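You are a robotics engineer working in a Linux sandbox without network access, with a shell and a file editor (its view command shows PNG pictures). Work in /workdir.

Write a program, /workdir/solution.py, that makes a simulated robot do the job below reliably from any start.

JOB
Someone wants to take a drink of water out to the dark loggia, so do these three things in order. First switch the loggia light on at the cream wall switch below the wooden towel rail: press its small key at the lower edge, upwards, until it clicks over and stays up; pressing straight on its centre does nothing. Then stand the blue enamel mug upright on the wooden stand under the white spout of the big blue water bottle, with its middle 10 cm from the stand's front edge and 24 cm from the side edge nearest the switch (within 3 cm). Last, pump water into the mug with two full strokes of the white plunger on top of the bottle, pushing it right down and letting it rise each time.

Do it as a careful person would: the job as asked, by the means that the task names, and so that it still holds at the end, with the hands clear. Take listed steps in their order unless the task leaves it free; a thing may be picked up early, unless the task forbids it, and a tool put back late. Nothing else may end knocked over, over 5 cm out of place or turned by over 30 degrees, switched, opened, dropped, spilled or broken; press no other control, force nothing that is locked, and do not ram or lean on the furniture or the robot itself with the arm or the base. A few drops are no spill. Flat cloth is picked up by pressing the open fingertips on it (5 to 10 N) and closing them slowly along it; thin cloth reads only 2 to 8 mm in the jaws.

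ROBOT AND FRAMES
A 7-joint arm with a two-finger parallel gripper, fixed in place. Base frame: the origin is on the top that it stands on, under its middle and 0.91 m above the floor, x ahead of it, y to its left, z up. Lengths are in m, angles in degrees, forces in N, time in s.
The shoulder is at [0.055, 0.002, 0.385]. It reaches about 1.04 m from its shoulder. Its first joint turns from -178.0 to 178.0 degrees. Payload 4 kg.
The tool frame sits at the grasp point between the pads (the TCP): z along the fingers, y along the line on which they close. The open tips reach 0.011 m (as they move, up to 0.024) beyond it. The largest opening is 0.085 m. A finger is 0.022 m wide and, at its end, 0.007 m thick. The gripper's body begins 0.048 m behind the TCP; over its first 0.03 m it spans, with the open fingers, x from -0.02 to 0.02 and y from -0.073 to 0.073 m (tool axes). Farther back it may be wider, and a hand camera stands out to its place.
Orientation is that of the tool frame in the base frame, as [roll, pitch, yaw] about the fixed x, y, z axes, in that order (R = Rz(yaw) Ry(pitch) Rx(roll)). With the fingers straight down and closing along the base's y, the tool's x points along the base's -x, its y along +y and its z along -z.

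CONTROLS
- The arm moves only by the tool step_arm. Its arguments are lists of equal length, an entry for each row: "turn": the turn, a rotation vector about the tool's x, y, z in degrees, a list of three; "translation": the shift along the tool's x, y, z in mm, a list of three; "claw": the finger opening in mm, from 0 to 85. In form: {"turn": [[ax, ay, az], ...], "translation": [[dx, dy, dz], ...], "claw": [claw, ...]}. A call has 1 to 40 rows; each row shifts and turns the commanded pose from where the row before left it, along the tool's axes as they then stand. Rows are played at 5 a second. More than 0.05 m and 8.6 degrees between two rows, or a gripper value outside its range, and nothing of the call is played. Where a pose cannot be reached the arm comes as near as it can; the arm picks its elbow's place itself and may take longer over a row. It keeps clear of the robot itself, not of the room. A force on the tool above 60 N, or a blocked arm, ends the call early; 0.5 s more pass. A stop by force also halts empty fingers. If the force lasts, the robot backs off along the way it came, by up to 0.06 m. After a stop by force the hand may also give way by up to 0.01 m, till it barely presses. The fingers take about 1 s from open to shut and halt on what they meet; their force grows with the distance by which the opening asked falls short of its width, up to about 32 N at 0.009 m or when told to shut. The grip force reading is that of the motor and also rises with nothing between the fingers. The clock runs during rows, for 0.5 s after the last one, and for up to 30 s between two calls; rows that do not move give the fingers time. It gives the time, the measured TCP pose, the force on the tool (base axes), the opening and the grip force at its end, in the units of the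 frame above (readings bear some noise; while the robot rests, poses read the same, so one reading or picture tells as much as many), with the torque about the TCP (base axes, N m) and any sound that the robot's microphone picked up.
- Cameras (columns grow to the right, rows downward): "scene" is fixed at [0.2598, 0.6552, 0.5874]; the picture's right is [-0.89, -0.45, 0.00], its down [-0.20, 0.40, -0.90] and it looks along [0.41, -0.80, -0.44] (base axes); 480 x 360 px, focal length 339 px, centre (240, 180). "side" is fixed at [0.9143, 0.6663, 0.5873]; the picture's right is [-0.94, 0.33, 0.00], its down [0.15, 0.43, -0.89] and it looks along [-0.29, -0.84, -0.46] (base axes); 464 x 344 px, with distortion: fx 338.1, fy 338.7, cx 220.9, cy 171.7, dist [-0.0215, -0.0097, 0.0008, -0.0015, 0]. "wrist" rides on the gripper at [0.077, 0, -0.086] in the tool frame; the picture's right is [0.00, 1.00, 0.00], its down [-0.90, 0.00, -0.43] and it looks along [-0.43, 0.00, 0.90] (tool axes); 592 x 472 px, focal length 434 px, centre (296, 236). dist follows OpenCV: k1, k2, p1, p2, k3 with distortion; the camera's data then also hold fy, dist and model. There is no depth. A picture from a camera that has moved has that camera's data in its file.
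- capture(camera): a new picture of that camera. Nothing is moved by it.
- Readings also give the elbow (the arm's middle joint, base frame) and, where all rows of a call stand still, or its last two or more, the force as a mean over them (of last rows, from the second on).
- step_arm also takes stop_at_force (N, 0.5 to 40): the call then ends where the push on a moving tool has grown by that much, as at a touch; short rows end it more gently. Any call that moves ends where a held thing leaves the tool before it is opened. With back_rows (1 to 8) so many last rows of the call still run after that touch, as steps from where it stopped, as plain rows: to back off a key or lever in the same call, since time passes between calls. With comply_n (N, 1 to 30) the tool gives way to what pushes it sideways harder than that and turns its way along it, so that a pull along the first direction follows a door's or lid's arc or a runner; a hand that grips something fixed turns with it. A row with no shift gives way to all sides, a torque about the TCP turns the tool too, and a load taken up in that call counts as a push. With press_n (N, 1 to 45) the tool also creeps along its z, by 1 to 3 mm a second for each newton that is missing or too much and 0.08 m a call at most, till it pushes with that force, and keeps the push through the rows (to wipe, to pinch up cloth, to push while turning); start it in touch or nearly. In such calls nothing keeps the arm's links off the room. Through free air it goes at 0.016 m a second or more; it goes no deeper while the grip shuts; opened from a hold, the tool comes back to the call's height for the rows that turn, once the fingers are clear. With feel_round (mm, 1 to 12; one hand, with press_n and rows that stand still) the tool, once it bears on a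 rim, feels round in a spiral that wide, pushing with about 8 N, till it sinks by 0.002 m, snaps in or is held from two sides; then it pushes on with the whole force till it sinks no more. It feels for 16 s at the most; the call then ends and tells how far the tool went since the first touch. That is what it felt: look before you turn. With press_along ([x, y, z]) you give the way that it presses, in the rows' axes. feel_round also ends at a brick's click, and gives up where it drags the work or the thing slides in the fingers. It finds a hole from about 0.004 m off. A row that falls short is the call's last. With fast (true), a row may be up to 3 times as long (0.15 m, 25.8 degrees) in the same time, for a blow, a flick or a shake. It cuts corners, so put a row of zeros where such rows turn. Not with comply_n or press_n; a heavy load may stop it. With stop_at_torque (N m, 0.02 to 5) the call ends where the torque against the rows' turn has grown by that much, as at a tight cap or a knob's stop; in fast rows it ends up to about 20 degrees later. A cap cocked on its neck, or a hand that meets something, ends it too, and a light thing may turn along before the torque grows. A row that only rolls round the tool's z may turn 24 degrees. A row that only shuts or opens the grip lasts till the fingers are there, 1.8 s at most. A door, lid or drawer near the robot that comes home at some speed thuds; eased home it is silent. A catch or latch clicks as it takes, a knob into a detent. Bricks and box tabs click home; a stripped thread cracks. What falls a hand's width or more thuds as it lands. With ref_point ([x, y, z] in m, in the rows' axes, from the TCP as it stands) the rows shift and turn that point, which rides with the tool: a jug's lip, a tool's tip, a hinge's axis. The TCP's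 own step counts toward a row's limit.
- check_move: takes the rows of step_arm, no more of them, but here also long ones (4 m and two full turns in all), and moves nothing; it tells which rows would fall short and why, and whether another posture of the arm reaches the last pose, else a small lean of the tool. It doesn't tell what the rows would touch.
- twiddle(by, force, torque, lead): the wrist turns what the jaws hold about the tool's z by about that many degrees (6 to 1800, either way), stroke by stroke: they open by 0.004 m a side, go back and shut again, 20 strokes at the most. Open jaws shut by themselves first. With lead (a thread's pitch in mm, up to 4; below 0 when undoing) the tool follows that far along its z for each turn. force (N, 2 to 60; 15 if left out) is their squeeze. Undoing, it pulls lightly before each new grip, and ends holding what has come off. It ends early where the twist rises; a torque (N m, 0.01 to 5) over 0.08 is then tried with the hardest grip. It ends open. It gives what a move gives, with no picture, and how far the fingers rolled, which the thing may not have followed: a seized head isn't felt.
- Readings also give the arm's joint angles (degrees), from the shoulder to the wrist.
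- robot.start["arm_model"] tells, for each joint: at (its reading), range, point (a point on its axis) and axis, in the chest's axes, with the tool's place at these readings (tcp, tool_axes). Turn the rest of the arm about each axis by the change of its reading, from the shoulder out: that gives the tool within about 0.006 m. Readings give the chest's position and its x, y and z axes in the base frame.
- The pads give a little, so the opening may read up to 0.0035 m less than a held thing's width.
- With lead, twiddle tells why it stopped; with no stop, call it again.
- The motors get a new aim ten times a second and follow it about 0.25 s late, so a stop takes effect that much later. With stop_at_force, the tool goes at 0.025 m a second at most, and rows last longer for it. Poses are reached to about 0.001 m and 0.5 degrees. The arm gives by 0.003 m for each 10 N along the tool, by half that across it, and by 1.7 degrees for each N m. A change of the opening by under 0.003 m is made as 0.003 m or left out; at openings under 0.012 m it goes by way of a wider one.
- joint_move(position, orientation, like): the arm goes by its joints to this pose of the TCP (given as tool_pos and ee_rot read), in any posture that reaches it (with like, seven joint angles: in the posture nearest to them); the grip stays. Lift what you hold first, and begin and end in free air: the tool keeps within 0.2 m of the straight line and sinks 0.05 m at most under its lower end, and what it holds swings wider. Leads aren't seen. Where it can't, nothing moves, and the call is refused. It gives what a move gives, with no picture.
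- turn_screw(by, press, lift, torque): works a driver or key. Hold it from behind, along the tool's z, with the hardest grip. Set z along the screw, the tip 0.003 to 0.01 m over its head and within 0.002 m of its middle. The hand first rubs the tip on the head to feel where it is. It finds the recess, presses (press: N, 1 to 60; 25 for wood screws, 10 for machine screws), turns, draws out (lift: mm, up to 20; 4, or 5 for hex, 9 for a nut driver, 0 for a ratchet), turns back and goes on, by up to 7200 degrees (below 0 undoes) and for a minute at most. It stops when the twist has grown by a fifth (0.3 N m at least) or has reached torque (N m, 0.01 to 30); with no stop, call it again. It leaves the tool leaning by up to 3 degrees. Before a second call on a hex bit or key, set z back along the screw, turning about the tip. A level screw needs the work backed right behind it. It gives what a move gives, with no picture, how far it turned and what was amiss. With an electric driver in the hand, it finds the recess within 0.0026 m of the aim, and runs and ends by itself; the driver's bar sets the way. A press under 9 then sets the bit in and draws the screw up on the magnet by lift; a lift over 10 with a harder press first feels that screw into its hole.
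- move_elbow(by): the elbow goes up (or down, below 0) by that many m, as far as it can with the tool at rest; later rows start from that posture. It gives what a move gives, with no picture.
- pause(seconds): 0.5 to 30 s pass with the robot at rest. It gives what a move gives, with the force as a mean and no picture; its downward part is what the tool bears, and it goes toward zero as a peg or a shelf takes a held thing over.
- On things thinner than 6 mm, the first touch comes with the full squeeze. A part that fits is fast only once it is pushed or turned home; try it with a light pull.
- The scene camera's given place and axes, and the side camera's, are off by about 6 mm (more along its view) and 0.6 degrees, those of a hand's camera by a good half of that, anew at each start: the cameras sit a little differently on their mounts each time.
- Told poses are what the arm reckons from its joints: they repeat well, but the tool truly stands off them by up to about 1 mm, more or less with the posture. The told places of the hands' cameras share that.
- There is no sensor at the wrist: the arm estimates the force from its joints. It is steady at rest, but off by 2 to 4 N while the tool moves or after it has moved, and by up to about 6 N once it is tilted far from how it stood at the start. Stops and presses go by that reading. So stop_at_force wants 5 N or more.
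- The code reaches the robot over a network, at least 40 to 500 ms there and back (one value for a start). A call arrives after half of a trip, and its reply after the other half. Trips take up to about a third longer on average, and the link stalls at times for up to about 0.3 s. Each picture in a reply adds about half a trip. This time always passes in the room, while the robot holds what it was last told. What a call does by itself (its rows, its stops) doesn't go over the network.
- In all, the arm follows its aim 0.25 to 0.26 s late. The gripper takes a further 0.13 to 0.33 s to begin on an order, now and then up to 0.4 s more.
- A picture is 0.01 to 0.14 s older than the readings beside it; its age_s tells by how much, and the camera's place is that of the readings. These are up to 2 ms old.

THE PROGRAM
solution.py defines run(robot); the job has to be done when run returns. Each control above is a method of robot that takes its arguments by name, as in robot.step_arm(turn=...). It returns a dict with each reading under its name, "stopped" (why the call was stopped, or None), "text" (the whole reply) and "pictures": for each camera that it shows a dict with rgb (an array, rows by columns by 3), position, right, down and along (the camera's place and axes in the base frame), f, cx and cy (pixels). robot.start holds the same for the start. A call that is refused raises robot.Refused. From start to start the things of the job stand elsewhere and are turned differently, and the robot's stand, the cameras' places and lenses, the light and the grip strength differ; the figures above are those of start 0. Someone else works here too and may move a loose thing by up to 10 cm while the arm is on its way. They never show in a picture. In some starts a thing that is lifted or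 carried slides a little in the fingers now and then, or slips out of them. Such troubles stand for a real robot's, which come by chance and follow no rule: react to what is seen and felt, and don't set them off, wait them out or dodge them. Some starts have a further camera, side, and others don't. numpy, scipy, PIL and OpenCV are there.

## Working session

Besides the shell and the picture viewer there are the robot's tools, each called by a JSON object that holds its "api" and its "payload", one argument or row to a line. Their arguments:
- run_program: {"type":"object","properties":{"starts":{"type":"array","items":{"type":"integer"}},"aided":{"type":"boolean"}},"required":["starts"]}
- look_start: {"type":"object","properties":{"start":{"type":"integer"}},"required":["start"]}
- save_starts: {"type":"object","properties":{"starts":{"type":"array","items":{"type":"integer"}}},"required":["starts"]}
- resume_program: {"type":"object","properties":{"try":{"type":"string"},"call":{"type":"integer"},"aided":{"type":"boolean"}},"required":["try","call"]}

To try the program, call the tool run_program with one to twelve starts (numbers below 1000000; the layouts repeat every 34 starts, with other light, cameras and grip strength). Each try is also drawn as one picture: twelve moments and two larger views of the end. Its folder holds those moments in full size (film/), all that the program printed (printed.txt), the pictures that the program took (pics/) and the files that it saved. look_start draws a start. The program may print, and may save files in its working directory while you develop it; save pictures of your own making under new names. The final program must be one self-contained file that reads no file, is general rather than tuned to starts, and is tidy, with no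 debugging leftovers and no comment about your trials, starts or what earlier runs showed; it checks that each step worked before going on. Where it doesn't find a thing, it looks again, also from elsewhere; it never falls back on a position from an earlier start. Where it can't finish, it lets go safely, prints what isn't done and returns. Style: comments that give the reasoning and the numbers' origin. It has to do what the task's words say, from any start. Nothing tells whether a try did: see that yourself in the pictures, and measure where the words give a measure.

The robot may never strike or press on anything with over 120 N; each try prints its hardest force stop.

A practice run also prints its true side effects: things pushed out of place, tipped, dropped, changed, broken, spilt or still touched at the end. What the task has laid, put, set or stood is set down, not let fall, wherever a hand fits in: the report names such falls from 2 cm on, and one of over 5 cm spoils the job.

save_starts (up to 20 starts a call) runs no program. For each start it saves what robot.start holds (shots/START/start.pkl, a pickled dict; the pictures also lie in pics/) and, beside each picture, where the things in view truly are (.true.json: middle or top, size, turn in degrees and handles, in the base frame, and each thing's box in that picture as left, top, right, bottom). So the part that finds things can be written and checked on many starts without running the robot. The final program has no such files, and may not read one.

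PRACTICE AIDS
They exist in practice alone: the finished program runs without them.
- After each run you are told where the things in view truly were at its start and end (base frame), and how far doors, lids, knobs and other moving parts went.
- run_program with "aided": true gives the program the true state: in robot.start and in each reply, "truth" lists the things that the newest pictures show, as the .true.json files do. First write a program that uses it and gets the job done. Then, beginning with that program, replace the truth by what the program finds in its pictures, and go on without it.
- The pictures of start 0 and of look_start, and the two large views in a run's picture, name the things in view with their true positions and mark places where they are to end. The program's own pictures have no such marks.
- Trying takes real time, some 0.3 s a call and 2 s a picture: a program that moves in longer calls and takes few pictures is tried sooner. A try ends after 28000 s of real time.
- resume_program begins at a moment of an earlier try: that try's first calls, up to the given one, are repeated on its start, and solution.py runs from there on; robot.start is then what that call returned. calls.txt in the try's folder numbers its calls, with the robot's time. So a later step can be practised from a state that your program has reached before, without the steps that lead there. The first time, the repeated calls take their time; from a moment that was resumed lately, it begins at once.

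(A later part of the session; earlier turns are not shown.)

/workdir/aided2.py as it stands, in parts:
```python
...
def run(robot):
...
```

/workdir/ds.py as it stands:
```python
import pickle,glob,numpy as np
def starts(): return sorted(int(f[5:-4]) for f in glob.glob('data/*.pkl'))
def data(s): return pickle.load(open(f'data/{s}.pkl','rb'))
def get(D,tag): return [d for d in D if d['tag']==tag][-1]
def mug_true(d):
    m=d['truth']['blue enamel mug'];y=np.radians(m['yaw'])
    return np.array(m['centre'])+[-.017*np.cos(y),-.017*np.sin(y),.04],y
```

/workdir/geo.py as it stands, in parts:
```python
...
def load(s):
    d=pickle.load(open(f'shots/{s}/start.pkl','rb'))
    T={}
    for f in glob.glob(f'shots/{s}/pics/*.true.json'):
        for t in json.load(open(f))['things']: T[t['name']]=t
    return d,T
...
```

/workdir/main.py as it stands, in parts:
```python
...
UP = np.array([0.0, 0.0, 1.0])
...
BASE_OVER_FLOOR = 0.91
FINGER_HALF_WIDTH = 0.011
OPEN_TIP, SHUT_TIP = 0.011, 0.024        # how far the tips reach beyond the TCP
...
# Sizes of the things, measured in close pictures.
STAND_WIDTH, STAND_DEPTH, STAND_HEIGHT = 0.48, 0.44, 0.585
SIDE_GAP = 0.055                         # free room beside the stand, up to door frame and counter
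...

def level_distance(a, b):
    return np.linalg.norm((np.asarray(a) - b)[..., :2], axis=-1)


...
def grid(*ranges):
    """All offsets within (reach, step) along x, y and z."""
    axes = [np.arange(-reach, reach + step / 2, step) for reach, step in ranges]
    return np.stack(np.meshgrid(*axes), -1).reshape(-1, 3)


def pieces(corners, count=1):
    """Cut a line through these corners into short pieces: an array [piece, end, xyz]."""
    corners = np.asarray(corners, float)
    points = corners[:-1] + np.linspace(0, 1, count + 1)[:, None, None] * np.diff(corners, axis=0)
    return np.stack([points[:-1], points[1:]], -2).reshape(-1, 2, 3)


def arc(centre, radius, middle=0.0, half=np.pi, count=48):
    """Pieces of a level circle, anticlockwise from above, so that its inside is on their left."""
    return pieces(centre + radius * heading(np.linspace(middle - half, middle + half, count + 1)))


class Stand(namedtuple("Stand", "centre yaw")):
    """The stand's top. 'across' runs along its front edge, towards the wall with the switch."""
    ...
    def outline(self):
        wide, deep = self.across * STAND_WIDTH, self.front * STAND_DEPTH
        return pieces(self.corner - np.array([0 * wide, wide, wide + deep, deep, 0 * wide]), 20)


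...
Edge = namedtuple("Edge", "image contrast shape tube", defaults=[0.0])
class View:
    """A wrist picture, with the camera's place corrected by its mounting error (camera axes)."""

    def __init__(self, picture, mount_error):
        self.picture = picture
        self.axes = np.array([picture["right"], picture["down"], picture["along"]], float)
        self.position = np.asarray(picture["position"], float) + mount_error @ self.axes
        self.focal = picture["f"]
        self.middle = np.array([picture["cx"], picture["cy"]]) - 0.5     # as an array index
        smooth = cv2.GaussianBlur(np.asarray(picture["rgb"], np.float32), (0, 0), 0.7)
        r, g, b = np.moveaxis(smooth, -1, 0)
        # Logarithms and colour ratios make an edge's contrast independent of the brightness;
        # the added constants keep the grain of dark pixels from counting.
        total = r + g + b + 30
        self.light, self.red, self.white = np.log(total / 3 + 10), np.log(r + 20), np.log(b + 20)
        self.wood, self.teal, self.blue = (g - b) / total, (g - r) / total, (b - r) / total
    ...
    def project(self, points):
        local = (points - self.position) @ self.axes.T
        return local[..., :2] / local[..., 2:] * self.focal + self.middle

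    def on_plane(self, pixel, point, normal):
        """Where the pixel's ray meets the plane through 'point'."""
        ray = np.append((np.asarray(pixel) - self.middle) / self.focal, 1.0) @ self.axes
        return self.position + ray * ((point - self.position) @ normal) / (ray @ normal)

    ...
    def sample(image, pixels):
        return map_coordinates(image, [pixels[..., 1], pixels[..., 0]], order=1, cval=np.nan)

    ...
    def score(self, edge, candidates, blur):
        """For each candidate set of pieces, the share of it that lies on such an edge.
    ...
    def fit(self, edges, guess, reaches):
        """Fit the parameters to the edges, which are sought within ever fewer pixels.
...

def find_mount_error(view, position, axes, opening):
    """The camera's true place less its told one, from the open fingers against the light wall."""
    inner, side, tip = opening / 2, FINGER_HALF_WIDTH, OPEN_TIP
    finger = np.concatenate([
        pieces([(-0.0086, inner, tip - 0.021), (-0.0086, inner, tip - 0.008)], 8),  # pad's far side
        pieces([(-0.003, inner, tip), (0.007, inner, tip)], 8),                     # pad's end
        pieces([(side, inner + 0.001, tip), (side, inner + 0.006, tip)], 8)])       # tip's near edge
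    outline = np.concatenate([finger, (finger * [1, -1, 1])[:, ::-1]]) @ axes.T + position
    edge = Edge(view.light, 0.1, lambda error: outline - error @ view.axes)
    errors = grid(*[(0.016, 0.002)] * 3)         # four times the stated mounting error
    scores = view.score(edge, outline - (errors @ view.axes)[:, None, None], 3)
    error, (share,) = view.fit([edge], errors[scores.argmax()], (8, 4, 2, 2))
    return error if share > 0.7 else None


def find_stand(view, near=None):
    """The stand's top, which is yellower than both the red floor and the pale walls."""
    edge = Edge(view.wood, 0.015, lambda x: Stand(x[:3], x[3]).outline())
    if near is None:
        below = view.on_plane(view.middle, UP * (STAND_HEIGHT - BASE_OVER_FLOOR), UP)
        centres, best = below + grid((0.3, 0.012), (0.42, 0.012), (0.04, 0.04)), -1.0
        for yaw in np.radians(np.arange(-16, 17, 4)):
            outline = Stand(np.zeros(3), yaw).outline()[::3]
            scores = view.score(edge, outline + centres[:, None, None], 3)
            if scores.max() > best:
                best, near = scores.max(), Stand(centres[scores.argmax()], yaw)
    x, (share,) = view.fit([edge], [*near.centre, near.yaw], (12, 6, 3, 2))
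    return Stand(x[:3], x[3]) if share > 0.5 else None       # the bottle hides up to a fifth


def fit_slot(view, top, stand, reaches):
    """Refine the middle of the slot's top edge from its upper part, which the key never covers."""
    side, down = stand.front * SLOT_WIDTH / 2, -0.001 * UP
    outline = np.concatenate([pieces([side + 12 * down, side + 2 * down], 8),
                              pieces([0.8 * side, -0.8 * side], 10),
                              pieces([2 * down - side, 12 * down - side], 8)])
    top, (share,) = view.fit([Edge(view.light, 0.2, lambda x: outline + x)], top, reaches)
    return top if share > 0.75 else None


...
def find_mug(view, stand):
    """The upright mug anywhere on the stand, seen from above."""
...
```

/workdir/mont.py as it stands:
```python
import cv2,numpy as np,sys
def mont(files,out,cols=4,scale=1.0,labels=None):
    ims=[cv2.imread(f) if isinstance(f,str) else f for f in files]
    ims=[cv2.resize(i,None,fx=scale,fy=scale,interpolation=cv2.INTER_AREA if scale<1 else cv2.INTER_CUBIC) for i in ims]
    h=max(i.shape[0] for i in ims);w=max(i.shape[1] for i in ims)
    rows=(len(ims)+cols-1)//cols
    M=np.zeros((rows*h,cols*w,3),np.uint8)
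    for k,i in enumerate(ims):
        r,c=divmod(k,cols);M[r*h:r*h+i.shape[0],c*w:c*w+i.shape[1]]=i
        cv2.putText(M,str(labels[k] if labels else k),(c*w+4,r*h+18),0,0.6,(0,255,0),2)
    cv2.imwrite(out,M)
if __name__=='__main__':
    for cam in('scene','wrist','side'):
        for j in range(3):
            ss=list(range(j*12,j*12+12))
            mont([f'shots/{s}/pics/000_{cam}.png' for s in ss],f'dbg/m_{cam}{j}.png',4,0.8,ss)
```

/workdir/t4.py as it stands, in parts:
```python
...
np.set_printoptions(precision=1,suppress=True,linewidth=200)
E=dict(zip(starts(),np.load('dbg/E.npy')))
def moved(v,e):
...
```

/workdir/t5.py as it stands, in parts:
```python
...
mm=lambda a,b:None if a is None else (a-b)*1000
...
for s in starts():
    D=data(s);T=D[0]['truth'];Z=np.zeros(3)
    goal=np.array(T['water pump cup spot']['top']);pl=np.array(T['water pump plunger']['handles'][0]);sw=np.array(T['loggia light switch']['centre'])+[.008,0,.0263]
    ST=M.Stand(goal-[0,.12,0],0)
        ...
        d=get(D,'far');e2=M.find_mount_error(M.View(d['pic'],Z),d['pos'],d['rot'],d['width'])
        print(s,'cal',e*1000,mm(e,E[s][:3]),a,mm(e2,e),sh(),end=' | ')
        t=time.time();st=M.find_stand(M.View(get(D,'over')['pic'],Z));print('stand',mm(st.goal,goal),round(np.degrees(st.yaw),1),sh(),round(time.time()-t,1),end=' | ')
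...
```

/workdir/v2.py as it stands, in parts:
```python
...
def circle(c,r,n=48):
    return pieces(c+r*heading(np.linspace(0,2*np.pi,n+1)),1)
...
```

View /workdir/dbg/a.png

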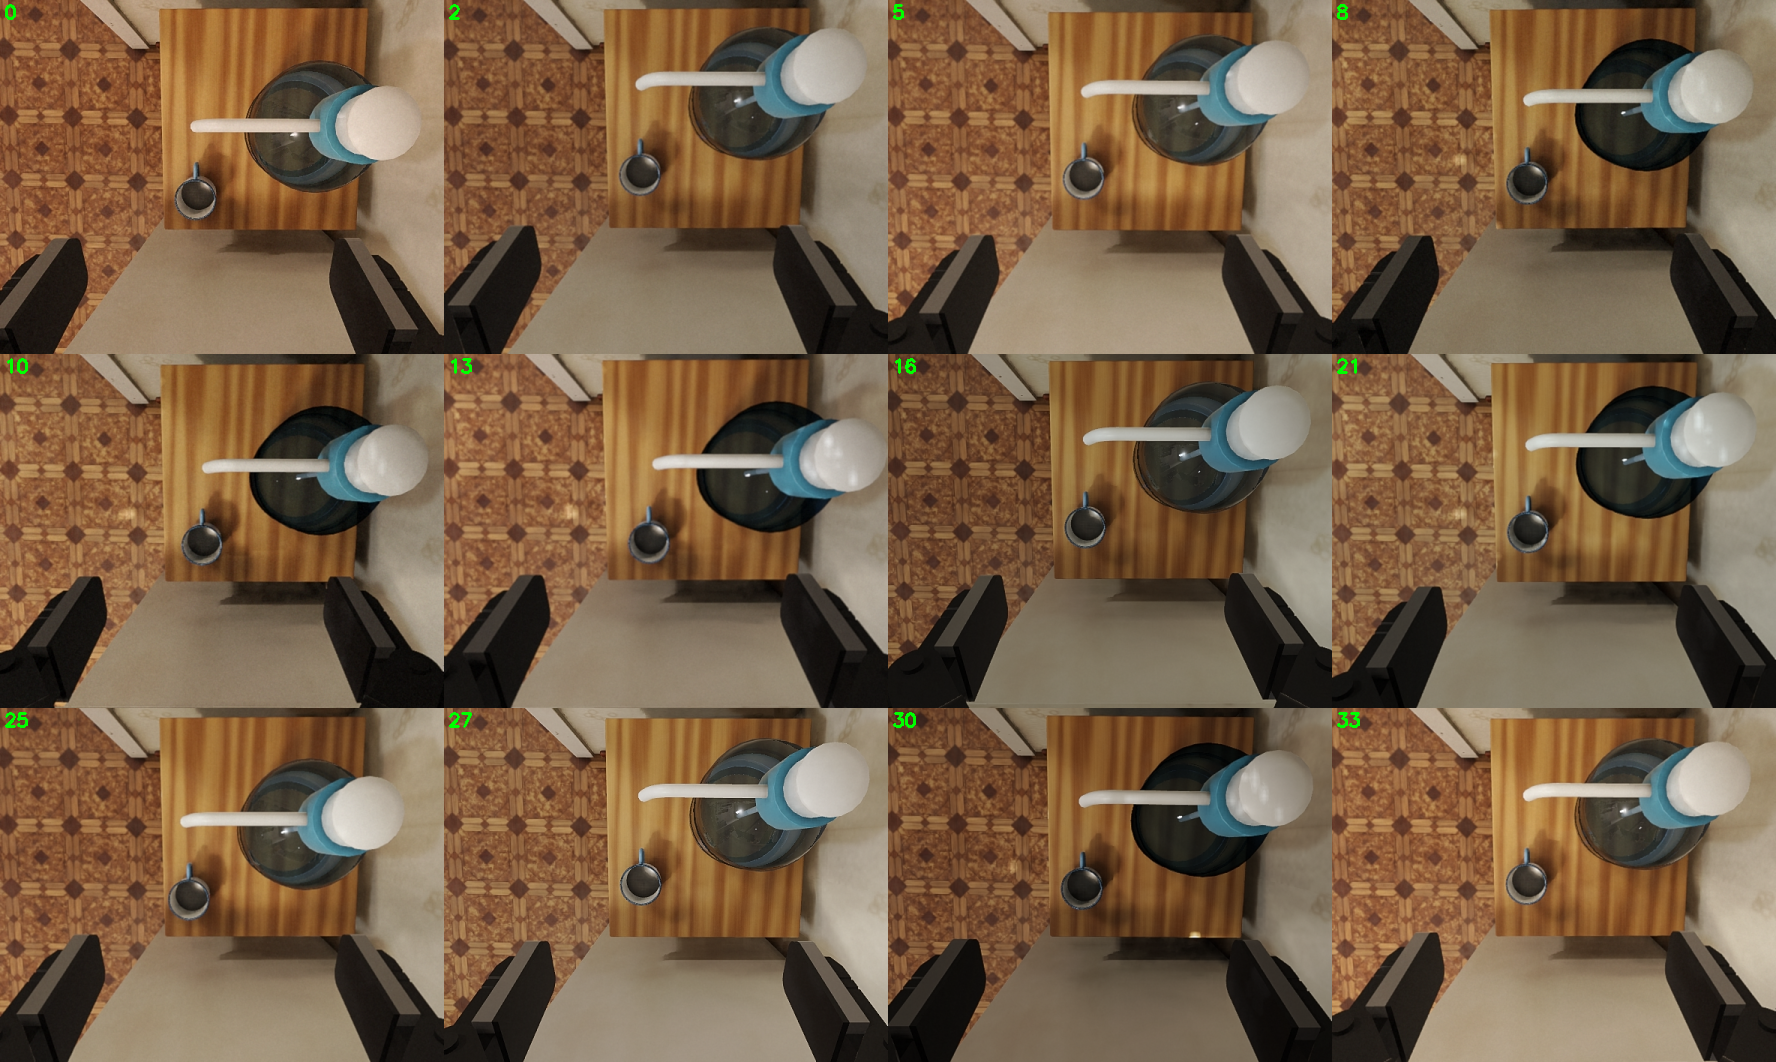

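```bash
cd /workdir && cat > t7.py <<'E'
import main as M, numpy as np, cv2
from ds import *
from scipy.spatial.transform import Rotation as R
import matplotlib; matplotlib.use('Agg'); import matplotlib.pyplot as plt
E=dict(zip(starts(),np.load('dbg/E.npy')))
fig,ax=plt.subplots(3,4,figsize=(18,11))
for s in starts():
    D=data(s);d=get(D,'survey');T=d['truth']
    goal=np.array(T['water pump cup spot']['top']);ST=M.Stand(goal-[0,.12,0],0)
    v=M.View(d['pic'],E[s][:3])
    v.axes=R.from_rotvec(E[s][3:]).as_matrix().T@v.axes
    o=ST.outline().reshape(20,4,2,3)
    off=np.arange(-8,8.1,.25)
    for k in range(4):
        ends=v.project(o[:,k]);mid=ends.mean(1);run=ends[:,1]-ends[:,0];left=run[:,::-1]*[1,-1]/np.linalg.norm(run,axis=1,keepdims=True)
        for j,im in enumerate((v.wood,v.light,v.blue)):
            p=np.nanmedian(v.sample(im,mid[:,None]+left[:,None]*off[:,None]),0)
            ax[j,k].plot(off,p-np.nanmean(p));ax[j,k].grid(True);ax[j,k].set_title(['wood','light','blue'][j]+' '+['front','near','back','switch'][k])
plt.tight_layout();plt.savefig('dbg/a.png',dpi=80)
E
python t7.py; cat t4.py | head -60
```

```text
from v2 import *
from ds import *
from mont import mont
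import copy,geo
np.set_printoptions(precision=1,suppress=True,linewidth=200)
E=dict(zip(starts(),np.load('dbg/E.npy')))
def moved(v,e):
    w=copy.copy(v);w.position=v.position+e[:3]@v.axes;w.axes=Rotation.from_rotvec(e[3:]).as_matrix()@v.axes;return w
def arc(c,r,a0,a1,n=14): return pieces(c+r*heading(np.linspace(a0,a1,n+1)),1)
ims=[]
for s in (0,16,21,25):
    D=data(s);parts=[];pl=np.array(D[0]['truth']['water pump plunger']['handles'][0])
    for t in('over','survey','hover'):
        v=moved(View(get(D,t)['pic']),E[s]);d=v.position-pl;a=np.arctan2(d[1],d[0])
        if t!='hover':
            parts+=[(v,v.white,lambda x,a=a:arc(pl+[0,0,x[1]],x[0],a+1.6,a+4.7),.05,0),
                (v,v.teal,lambda x,a=a:arc(pl+[0,0,x[3]],x[2],a-1.3,a+1.3),.02,0),
                (v,v.teal,lambda x,a=a:np.concatenate([pieces([pl+x[2]*heading(np.array(a+k*1.4))+[0,0,z] for z in (-.09,-.05)[::k]],6) for k in(1,-1)]),.02,0),
                (v,-v.teal,lambda x,a=a:arc(pl+[0,0,x[5]],x[4],a-1.3,a+1.3),.02,0)]
        else:
            parts+=[(v,v.white,lambda x,a=a:arc(pl+[0,0,x[1]],x[0],a+1.2,a+5.1),.05,0),(v,-v.teal,lambda x,a=a:arc(pl+[0,0,x[5]],x[4],a-1.,a+1.),.02,0),
            (v,v.teal,lambda x,a=a:arc(pl+[0,0,x[3]],x[2],a-.8,a+.8),.02,0)]
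    x,q=fit(parts,[.032,-.006,.04,-.12,.030,-.048],(12,8,5,3,2));print(s,x*1000,np.array(q))
    v=parts[4][0];o=None
    for p in parts[4:8]:o=draw(v,p[2](x),o,k=2)
    ims.append(o[0:460,500:1184])
    if s==0:
        L=[]
        for vv in (moved(View(geo.load(0)[0]['pictures']['wrist']),E[0]),View(geo.load(0)[0]['pictures']['scene'])):
            Z,Y=np.meshgrid(np.arange(.14,-.06,-.0005),np.arange(-.06,.24,.0005),indexing='ij')
            uv=vv.project(np.stack([np.full_like(Y,pl[0]),pl[1]+Y,Z],-1)).astype(np.float32)
            o=cv2.remap(vv.rgb[...,::-1].copy(),uv[...,0],uv[...,1],cv2.INTER_CUBIC)
            for y in(0,.05,.1,.15,.177):cv2.line(o,(int((y+.06)/.0005),0),(int((y+.06)/.0005),400),(0,255,0))
            for z in(0,.05,.1):cv2.line(o,(0,int((.14-z)/.0005)),(600,int((.14-z)/.0005)),(0,255,0))
            L.append(o)
mont(ims,'dbg/a.png',2,0.8)Traceback (most recent call last):
  File "/workdir/t7.py", line 4, in <module>
    import matplotlib; matplotlib.use('Agg'); import matplotlib.pyplot as plt
    ^^^^^^^^^^^^^^^^^
ModuleNotFoundError: No module named 'matplotlib'
```

View /workdir/dbg/a.png

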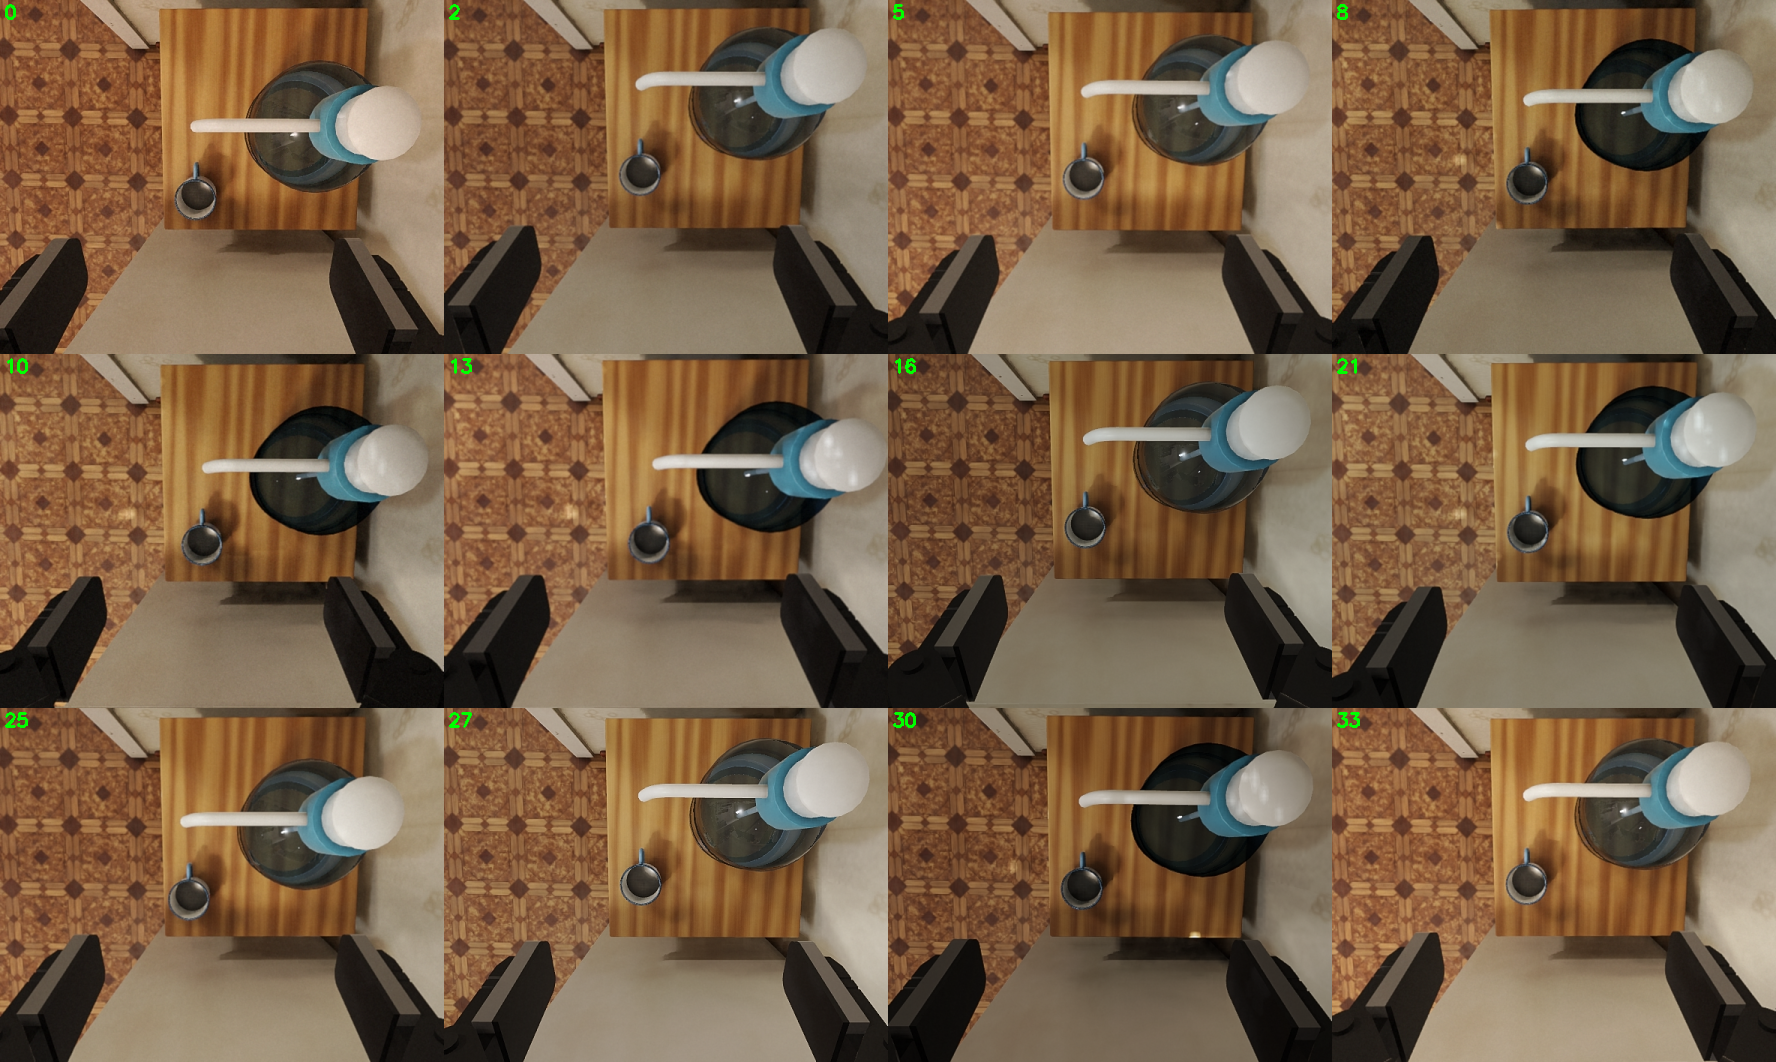

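```bash
cd /workdir && cat > t7.py <<'E'
import main as M, numpy as np, cv2
from ds import *
from mont import mont
from scipy.spatial.transform import Rotation as R
E=dict(zip(starts(),np.load('dbg/E.npy')))
ims=[np.full((260,400,3),255,np.uint8) for _ in range(12)]
rng=np.random.default_rng(0)
for s in starts():
    D=data(s);d=get(D,'survey');T=d['truth'];col=rng.integers(0,200,3).tolist()
    goal=np.array(T['water pump cup spot']['top']);ST=M.Stand(goal-[0,.12,0],0)
    v=M.View(d['pic'],E[s][:3])
    v.axes=R.from_rotvec(E[s][3:]).as_matrix()@v.axes
    o=ST.outline().reshape(20,4,2,3)
    off=np.arange(-8,8.1,.25)
    for k in range(4):
        ends=v.project(o[:,k]);mid=ends.mean(1);run=ends[:,1]-ends[:,0];left=run[:,::-1]*[1,-1]/np.linalg.norm(run,axis=1,keepdims=True)
        for j,(im,sc) in enumerate(((v.wood,1200),(v.light,200),(v.blue,600))):
            p=np.nanmedian(v.sample(im,mid[:,None]+left[:,None]*off[:,None]),0);p=np.nan_to_num(p-np.nanmean(p))
            I=ims[j*4+k];cv2.polylines(I,[np.c_[200+off*24,130-p*sc].astype(np.int32)],False,col,1,cv2.LINE_AA)
for I in ims:
    for x in range(-8,9): cv2.line(I,(200+24*x,250 if x else 0),(200+24*x,260),(0,0,0))
mont(ims,'dbg/a.png',4,1,[a+' '+b for a in('wood','light','blue') for b in('front','near','back','switch')])
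E
python t7.py 2>&1 | grep -v Warn
```

```text
  p=np.nanmedian(v.sample(im,mid[:,None]+left[:,None]*off[:,None]),0);p=np.nan_to_num(p-np.nanmean(p))
```

View /workdir/dbg/a.png

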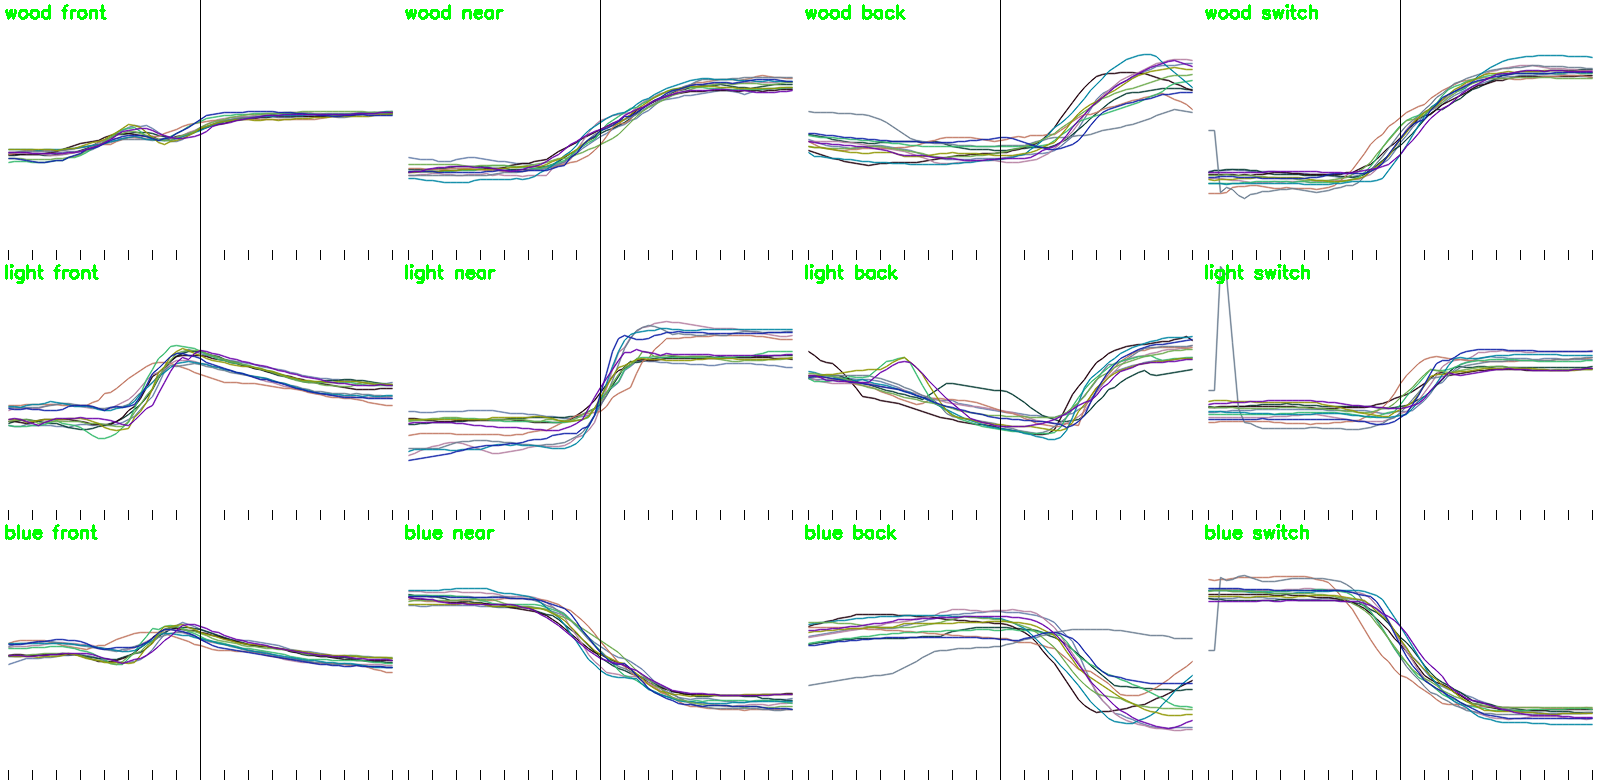

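```bash
cd /workdir && cat > t7.py <<'E'
import main as M, numpy as np, cv2
from ds import *
from scipy.spatial.transform import Rotation as R
np.set_printoptions(precision=1,suppress=True,linewidth=250)
E=dict(zip(starts(),np.load('dbg/E.npy')))
print({k:{a:b for a,b in v.items() if a!='name'} for k,v in data(0)[0]['truth'].items()})
A=[]
for s in starts():
    D=data(s);row=[]
    for tag in('over','survey'):
        d=get(D,tag);T=d['truth']
        goal=np.array(T['water pump cup spot']['top'])
        v=M.View(d['pic'],E[s][:3]);v.axes=R.from_rotvec(E[s][3:]).as_matrix()@v.axes
        sh=lambda x:M.pieces(goal+np.array([[x[3],x[0],0],[-x[1],x[0],0],[-x[1],-x[2],0],[x[3],-x[2],0],[x[3],x[0],0]]),30)
        x,q=v.fit([M.Edge(v.light,.05,sh)],[.103,.24,.335,.24],(4,3,2,2))
        row+=list(x*1000)
        m=M.find_mug(v,M.Stand(goal-[0,.12,0],0));row+=list((m.rim-mug_true(d)[0])[:2]*1000)+[q[0]*100]
    print(s,np.array(row));A.append(row)
print(np.median(A,0))
E
python t7.py 2>&1 | grep -v Warn
```

```text
{'loggia light switch': {'centre': [0.946, 0.0, 0.288], 'handles': [[0.943, 0.0, 0.288]], 'moves': 'slides', 'axis': [0.0, 0.0, 1.0], 'now': -0.0, 'shut_open': [0.0, 0.014]}, 'blue enamel mug': {'centre': [0.513, -0.1, -0.285], 'size': [0.116, 0.082, 0.08], 'yaw': 0.0, 'tilt': 0, 'foot_top_z': [-0.325, -0.245], 'handles': [[0.566, -0.1, -0.277]]}, 'water pump cup spot': {'top': [0.65, -0.123, -0.325], 'size': [0.1, 0.1], 'yaw': 0.0}, 'water pump plunger': {'centre': [0.636, -0.3, 0.073], 'handles': [[0.636, -0.3, 0.113]], 'moves': 'slides', 'axis': [0.0, 0.0, -1.0], 'now': -0.0, 'shut_open': [0.0, 0.03]}, 'used filter cartridge': {'centre': [0.18, -0.3, 0.237], 'size': [0.064, 0.064, 0.085], 'yaw': -180.0, 'tilt': 0, 'foot_top_z': [0.194, 0.279], 'handles': [[0.18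, -0.3, 0.27]]}}
0 [103.8 239.5 333.7 237.3   0.1  -0.1  80.  103.3 239.  333.5 238.    0.4  -0.2  68.3]
2 [104.6 238.8 333.6 238.2   1.1   0.2  75.8 103.7 239.6 333.4 237.6  -0.   -0.3  65. ]
5 [104.1 239.4 335.4 238.4   0.7  -0.9  75.8 104.2 239.9 334.4 239.   -0.3   0.2  69.2]
8 [105.3 239.5 333.3 237.6  -0.1   0.9  75.8 104.  239.5 333.7 238.3   0.4   0.2  68.3]
10 [107.8 237.2 329.5 241.    0.    1.7  74.2 106.3 237.6 331.7 241.6   0.4   0.1  60.8]
13 [105.3 239.5 333.4 238.4  -0.4   0.6  74.2 103.8 239.5 334.3 239.1   0.7   0.1  64.2]
16 [105.  239.6 333.9 238.9  -0.1   0.1  77.5 104.2 239.2 334.5 238.9  -0.3   0.1  65. ]
21 [104.3 239.8 334.1 237.2   0.5   0.3  78.3 103.8 239.5 334.4 238.2  -0.3  -0.4  69.2]
25 [104.5 239.3 334.2 238.6  -0.1   0.3  79.2 103.8 238.7 333.9 239.1   0.4  -0.1  67.5]
27 [103.9 238.9 334.6 238.5   0.4  -0.   80.  103.8 239.2 334.  238.2   0.2   0.4  68.3]
30 [104.7 238.9 333.2 237.9   0.4   0.5  75.  104.  239.1 333.6 238.4   0.6  -0.1  68.3]
33 [103.2 240.5 335.3 236.9  -0.5  -0.3  77.5 103.  240.1 334.5 237.5   0.3  -0.1  63.3]
[104.5 239.4 333.8 238.3   0.1   0.2  76.7 103.8 239.3 334.  238.3   0.3   0.   67.9]
```

```bash
cd /workdir && python - <<'E'
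import re
s=open('main.py').read()
s=s.replace("STAND_WIDTH, STAND_DEPTH, STAND_HEIGHT = 0.48, 0.44, 0.585","STAND_WIDTH, STAND_DEPTH, STAND_HEIGHT = 0.478, 0.438, 0.585")
s=s.replace('''    """A wrist picture, with the camera's place corrected by its mounting error (camera axes)."""

    def __init__(self, picture, mount_error):
        self.picture = picture
        self.axes = np.array([picture["right"], picture["down"], picture["along"]], float)
        self.position = np.asarray(picture["position"], float) + mount_error @ self.axes
''','''    """A wrist picture, with the camera's pose corrected by its mounting error."""

    def __init__(self, picture, mount_error):
        told = np.array([picture["right"], picture["down"], picture["along"]], float)
        self.position = np.asarray(picture["position"], float) + mount_error[:3] @ told
        self.axes = yaw_matrix(mount_error[3]) @ told
''')
s=s.replace('''def level_distance(a, b):''','''def yaw_matrix(angle):
    return Rotation.from_rotvec(angle * UP).as_matrix()


def level_distance(a, b):''')
a=s.index('def find_mount_error');b=s.index('def fit_slot')
s=s[:a]+'''def find_mount_error(view, position, axes, opening):
    """The camera's shift (its own axes) and roll, from the open fingers against the light wall."""
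    inner, side, tip = opening / 2, FINGER_HALF_WIDTH, OPEN_TIP
    finger = np.concatenate([
        pieces([(-0.0086, inner, tip - 0.021), (-0.0086, inner, tip - 0.008)], 8),  # pad's far side
        pieces([(-0.003, inner, tip), (0.007, inner, tip)], 8),                     # pad's end
        pieces([(side, inner + 0.001, tip), (side, inner + 0.006, tip)], 8)])       # tip's near edge
    outline = np.concatenate([finger, (finger * [1, -1, 1])[:, ::-1]]) @ axes.T + position
    local = (outline - view.position) @ view.axes.T
    edge = Edge(view.light, 0.1,
                lambda x: (local - x[:3]) @ yaw_matrix(x[3]).T @ view.axes + view.position)
    shifts = grid(*[(0.016, 0.002)] * 3)         # four times the stated mounting error
    scores = view.score(edge, outline - (shifts @ view.axes)[:, None, None], 3)
    error, (share,) = view.fit([edge], [*shifts[scores.argmax()], 0], (8, 4, 2, 2))
    return error if share > 0.7 else None


def find_stand(view, near=None):
    """The stand's top, which is yellower than both the red floor and the pale walls."""
    edge = Edge(view.wood, 0.015, lambda x: Stand(x[:3], x[3]).outline())
    if near is None:
        below = view.on_plane(view.middle, UP * (STAND_HEIGHT - BASE_OVER_FLOOR), UP)
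        centres, best = below + grid((0.3, 0.012), (0.42, 0.012), (0.04, 0.04)), -1.0
        for yaw in np.radians(np.arange(-16, 17, 4)):
            outline = Stand(np.zeros(3), yaw).outline()[::3]
            scores = view.score(edge, outline + centres[:, None, None], 3)
            if scores.max() > best:
                best, near = scores.max(), Stand(centres[scores.argmax()], yaw)
    x, _ = view.fit([edge], [*near.centre, near.yaw], (12, 6, 3))
    # The camera blurs colours more than brightness, and the top is lighter than the gaps round it.
    x, (share,) = view.fit([Edge(view.light, 0.05, edge.shape)], x, (5, 3, 2))
    return Stand(x[:3], x[3]) if share > 0.45 else None      # the bottle hides up to a quarter


'''+s[b:]
open('main.py','w').write(s)
s=open('t5.py').read()
s=s.replace("Z=np.zeros(3)","Z=np.zeros(4)").replace("ST=M.Stand(goal-[0,.12,0],0)","ST=M.Stand(goal-[0,.115,0],0);goal=goal+[-.0015,.004,0]").replace("mm(e,E[s][:3]),a,mm(e2,e)","mm(e,E[s][[0,1,2,5]]),a,mm(e2,e)")
open('t5.py','w').write(s)
E
python t5.py sw; python t5.py sv
```

```text
0 cal [ 3.8 -1.9  8.3  3.8] [-2.4 -0.2 -1.2  5.1] [98] [ 0.5 -0.5  0.  -0.2] [94] | stand [ 0.2 -3.  10.6] -0.0 [72] [76] 0.9 | slot [ 3.9  0.6 -0.4] [100] [-1.5  1.   1. ] [100] False True
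2 cal [2.7 1.3 4.8 1.4] [-0.9 -0.1  0.3  0.7] [100] [-0.1 -0.2 -0.5  0.2] [98] | stand [2.1 0.  4. ] -0.0 [64] [74] 0.9 | slot [ 8.4  0.9 -3. ] [100] [ 1.1  0.2 -0.4] [100] False True
5 cal [-0.8 -3.2 -0.7  0.5] [ 0.2 -0.5  1.  -0.4] [100] [-0.2  0.3 -0.2  0.6] [100] | stand [-6.4 -0.3 -0.8] 0.1 [59] [74] 0.9 | slot [ 8.2  1.  -2.1] [100] [ 1.7 -0.1  1.4] [100] False True
8 cal [ 0.1 -1.9  3.2 -9. ] [-0.1  0.  -0.3  0.4] [100] [ 0.1 -0.5 -0.4  0.8] [100] | stand [0.5 1.4 3.1] 0.4 [65] [74] 0.9 | slot [ 6.3  0.5 -1.6] [100] [-0.6 -0.1  0.3] [100] False True
10 cal [ 3.   2.  -4.6  4.1] [-1.1 -0.2  0.7 -5.8] [100] [-0.1 -1.2 -0.2 -0.3] [100] | stand [ 1.4 -0.7 -3.9] 0.1 [70] [74] 0.9 | slot [10.3 -0.3 -4. ] [100] [ 2.  -0.5 -0.5] [100] False True
13 cal [-0.2  3.2  3.4 -8.2] [-0.6  0.5 -0.4  0.2] [100] [ 0.4 -0.8 -0.4 -0.3] [100] | stand [7.7 0.2 4.9] 0.3 [60] [75] 0.9 | slot [15.   2.5 -3.8] [100] [1.1 0.3 0.4] [100] False True
16 cal [-1.6  1.9 -5.2 -9. ] [-0.1  1.1  0.2 -4.4] [100] [-0.  -0.4  0.4  1.6] [100] | stand [10.2 -3.9 -3.4] 0.5 [71] [76] 0.8 | slot [ 4.  -0.6  1.6] [100] [-1.5 -1.1  2.2] [100] False True
21 cal [-2.9 -0.4  1.9 -4.2] [ 0.5  1.1 -0.6  2.6] [100] [ 0.  -1.  -0.4  0.8] [100] | stand [ 3.5 -0.7  2.4] 0.5 [75] [75] 0.9 | slot [ 6.8  2.6 -1.5] [100] [-0.   1.3  0.4] [100] False True
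25 cal [0.8 0.5 3.6 1.4] [-0.2  0.   0.7  2.3] [100] [-0.1 -0.2 -0.2 -1.2] [100] | stand [2.7 0.8 3.6] 0.1 [75] [79] 0.9 | slot [ 6.7  0.6 -2. ] [100] [-0.  -0.1 -0.1] [100] False True
27 cal [-1.5 -1.6  1.5  2.8] [-0.1 -0.1  0.1  0.2] [100] [-0.  -0.1 -0.2 -1. ] [100] | stand [-1.1 -3.3  1.6] -0.1 [75] [80] 0.9 | slot [ 2.6  0.  -0.9] [100] [-0.6 -0.2  1. ] [100] False True
30 cal [1.1 0.2 8.4 3.5] [-0.2  0.1 -0.4  0.3] [100] [-0.4 -0.3  0.2  0.8] [100] | stand [2.9 0.4 7.7] -0.2 [71] [78] 0.9 | slot [ 3.2  0.6 -0.7] [100] [-1.   0.   0.5] [100] False True
33 cal [-0.7  0.7 -0.8 -2.7] [ 0.2 -0.6  0.2  7. ] [98] [ 0.1 -0.3 -0.1  0.2] [98] | stand [-3.5  4.2 -2.7] 0.2 [72] [76] 0.9 | slot [ 5.2  3.  -2.2] [100] [1.1 1.5 0.1] [100] False True
0 over goal [ 1.1 -6.1  2. ] [72] [78] pump [ 1.6 -1.9  2. ] [ 1.1 -1.9] [100, 100, 50, 100] mug [ 0.9 -5.9  1. ] 0 [94] 0.7
0 survey goal [ 0.7 -5.6  0.7] [60] [70] pump [ 1.6 -1.3  0.7] [ 1.2 -1.3] [75, 100, 56, 100] mug [ 0.9 -4.9 -0.3] 0 [96] 0.6
0 check goal [ 1.  -5.2  1.1] [68] [68] pump [ 1.9 -1.3  1.1] [ 1.5 -1.3] [94, 100, 50, 95] mug [ 1.3 -4.4  0.1] 1 [90] 0.6
2 over goal [ 0.2 -2.4 -0.6] [62] [74] pump [ 0.9 -0.1 -0.6] [ 0.  -0.1] [100, 100, 62, 100] mug [ 0.9 -2.2 -1.6] 0 [88] 0.6
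2 survey goal [-1.1 -2.3 -1.5] [55] [65] pump [ 0.5 -0.7 -1.5] [ 0.1 -0.7] [62, 100, 50, 100] mug [-0.4 -2.  -2.5] 0 [88] 0.7
2 check goal [ 0.1 -2.3 -1.4] [52] [65] pump [ 0.9 -0.5 -1.4] [ 0.4 -0.5] [75, 100, 50, 100] mug [ 1.1 -1.4 -2.4] 1 [81] 0.6
5 over goal [-3.2  0.5 -0.6] [62] [74] pump [-0.8  1.3 -0.6] [-1.8  1.3] [100, 100, 50, 100] mug [-1.4 -0.3 -1.6] 0 [98] 0.6
5 survey goal [-2.7  0.6  0.4] [60] [69] pump [-0.3  1.   0.4] [-0.4  1. ] [62, 100, 50, 100] mug [-1.8  0.5 -0.6] 0 [83] 0.6
5 check goal [-2.6 -0.2 -0.2] [60] [66] pump [-0.3  0.4 -0.2] [-0.8  0.4] [62, 100, 50, 95] mug [-1.7  0.1 -1.2] 1 [79] 0.6
8 over goal [ 1.8 -0.   0. ] [62] [75] pump [1.7 0.6 0. ] [1.6 0.6] [100, 100, 50, 100] mug [ 1.4 -0.1 -1. ] 0 [94] 0.6
8 survey goal [ 1.5 -0.8  0.4] [56] [71] pump [1.5 0.3 0.4] [2.3 0.3] [88, 100, 56, 100] mug [ 1.7 -0.7 -0.6] 0 [94] 0.6
8 check goal [ 1.5 -0.7  0.3] [70] [69] pump [1.2 0.3 0.3] [1.4 0.3] [81, 100, 50, 95] mug [ 1.3 -0.8 -0.7] 0 [62] 0.7
10 over goal [ 0.  -3.2  0.8] [70] [74] pump [ 1.7 -0.8  0.8] [ 0.9 -0.8] [100, 100, 62, 100] mug [-0.5 -3.6 -0.2] 0 [98] 0.5
10 survey goal [-0.3 -3.8  1.2] [57] [65] pump [ 1.6 -0.7  1.2] [ 0.3 -0.7] [69, 100, 56, 100] mug [ 0.3 -4.   0.2] 0 [94] 0.6
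10 check goal [-0.4 -3.7  2. ] [55] [64] pump [ 1.8 -0.5  2. ] [ 0.6 -0.5] [62, 100, 44, 100] mug [ 0.5 -2.9  1. ] 1 [83] 0.6
13 over goal [ 4.  -0.9  2.2] [59] [75] pump [2.  1.  2.2] [1.9 1. ] [100, 100, 69, 100] mug [ 2.9 -0.9  1.2] 0 [96] 0.7
13 survey goal [ 3.5 -1.7  2. ] [54] [68] pump [1.5 0.8 2. ] [1.5 0.8] [69, 100, 69, 85] mug [ 3.4 -1.4  1. ] 0 [90] 0.7
13 check goal [ 3.4 -1.7  1.8] [61] [69] pump None None [56, 100, 44, 65] mug [ 2.6 -1.7  0.8] 0 [85] 0.6
16 over goal [ 8.8 -3.2  2.1] [70] [76] pump [ 5.1 -1.4  2.1] [ 5.5 -1.4] [100, 100, 44, 100] mug [ 8.1 -3.   1.1] 0 [100] 0.6
16 survey goal [ 7.6 -3.3  1.6] [69] [65] pump [ 4.  -1.8  1.6] [ 4.5 -1.8] [100, 100, 56, 100] mug [ 6.3 -2.8  0.6] 0 [94] 0.7
16 check goal [ 7.2 -2.2  0.4] [71] [68] pump [ 4.1 -1.8  0.4] [ 4.6 -1.8] [100, 100, 44, 100] mug [ 6.9 -1.1 -0.6] 1 [92] 0.7
21 over goal [3.6 1.4 0.5] [75] [75] pump [3.  1.6 0.5] [1.7 1.6] [100, 100, 56, 100] mug [ 4.2  1.1 -0.5] 0 [100] 0.6
21 survey goal [3.1 0.6 0.6] [60] [71] pump [1.8 1.2 0.6] [1.9 1.2] [69, 100, 56, 100] mug [ 2.5 -0.1 -0.4] 0 [88] 0.7
21 check goal [2.9 0.4 0.8] [64] [70] pump [2.1 1.3 0.8] [1.7 1.3] [75, 100, 56, 100] mug [ 2.8  0.2 -0.2] 1 [75] 0.6
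25 over goal [1.8 0.2 0.2] [76] [79] pump [1.8 0.9 0.2] [1.5 0.9] [100, 100, 56, 100] mug [ 1.5  0.  -0.8] 0 [88] 0.6
25 survey goal [ 2.3  0.  -1.1] [66] [70] pump [ 2.   0.  -1.1] [2.1 0. ] [94, 100, 50, 100] mug [ 1.5 -0.2 -2.1] 0 [88] 0.6
25 check goal [ 2.2 -0.1 -1.4] [64] [68] pump [ 2.  -0.  -1.4] [ 2. -0.] [88, 100, 44, 95] mug None None [54] 0.7
27 over goal [ 0.3 -1.6 -0.2] [75] [81] pump [ 1.4 -0.6 -0.2] [ 1.2 -0.6] [100, 100, 50, 100] mug [ 0.7 -1.3 -1.2] 0 [98] 0.6
27 survey goal [ 0.3 -1.4 -0.8] [75] [66] pump [ 1.4 -0.6 -0.8] [ 1.4 -0.6] [100, 100, 56, 100] mug [ 0.4 -0.6 -1.8] -2 [96] 0.6
27 check goal [ 0.5 -1.8 -0.6] [71] [71] pump [ 1.9 -0.9 -0.6] [ 1.5 -0.9] [100, 100, 50, 100] mug [ 1.7 -0.6 -1.6] 1 [96] 0.6
30 over goal [ 1.8 -0.2 -0.7] [70] [78] pump [ 1.6 -0.2 -0.7] [ 1.3 -0.2] [100, 100, 56, 100] mug [ 1.6 -0.2 -1.7] 0 [100] 0.7
30 survey goal [ 1.6 -0.4 -0.3] [69] [70] pump [ 1.5 -0.2 -0.3] [ 2.  -0.2] [81, 100, 56, 100] mug [ 1.7 -0.6 -1.3] 0 [85] 0.7
30 check goal [ 1.8 -0.5 -0.4] [71] [69] pump [ 1.8 -0.2 -0.4] [ 1.6 -0.2] [81, 100, 50, 95] mug [ 2.5  0.2 -1.4] 0 [69] 0.6
33 over goal [-4.2  4.7 -1.8] [70] [76] pump [-1.3  3.6 -1.8] [-2.5  3.6] [100, 100, 50, 100] mug [-3.8  3.9 -2.8] 2 [100] 0.6
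33 survey goal [-3.5  4.3 -2.3] [65] [62] pump [-0.4  2.3 -2.3] [-0.6  2.3] [100, 100, 38, 100] mug [-2.8  3.8 -3.3] 0 [85] 0.7
33 check goal [-3.5  4.2 -2.9] [64] [65] pump [-0.1  2.  -2.9] [-0.8  2. ] [94, 100, 50, 100] mug [-1.5  4.2 -3.9] 1 [88] 0.6
```

```bash
cd /workdir && cat > t7.py <<'E'
import main as M, numpy as np, cv2
from ds import *
from mont import mont
E=dict(zip(starts(),np.load('dbg/E.npy')))
ims=[]
for s in (8,13,25,30,21,0):
    D=data(s)
    for tag in('check','pre0.1','pre0.055','pre0.025','pre0','carry'):
        d=get(D,tag);v=M.View(d['pic'],E[s][[0,1,2,5]]);mt,y=mug_true(d);mt=mt-[0,0,.0012]
        I=d['pic']['rgb'][...,::-1].copy()
        if tag=='check':
            c=v.project(mt).astype(int);I=cv2.resize(I[max(0,c[1]-47):c[1]+47,c[0]-59:c[0]+59],(592,472),interpolation=cv2.INTER_CUBIC)
        else:
            for p in v.project(M.arc(mt,M.RIM_RADIUS).mean(1)): cv2.circle(I,(int(p[0]+.5),int(p[1]+.5)),2,(0,255,0),-1)
        ims.append(I)
mont(ims,'dbg/a.png',6,.53,['']*40)
E
python t7.py 2>&1 | grep -v Warn
```

```text
(no output)
```

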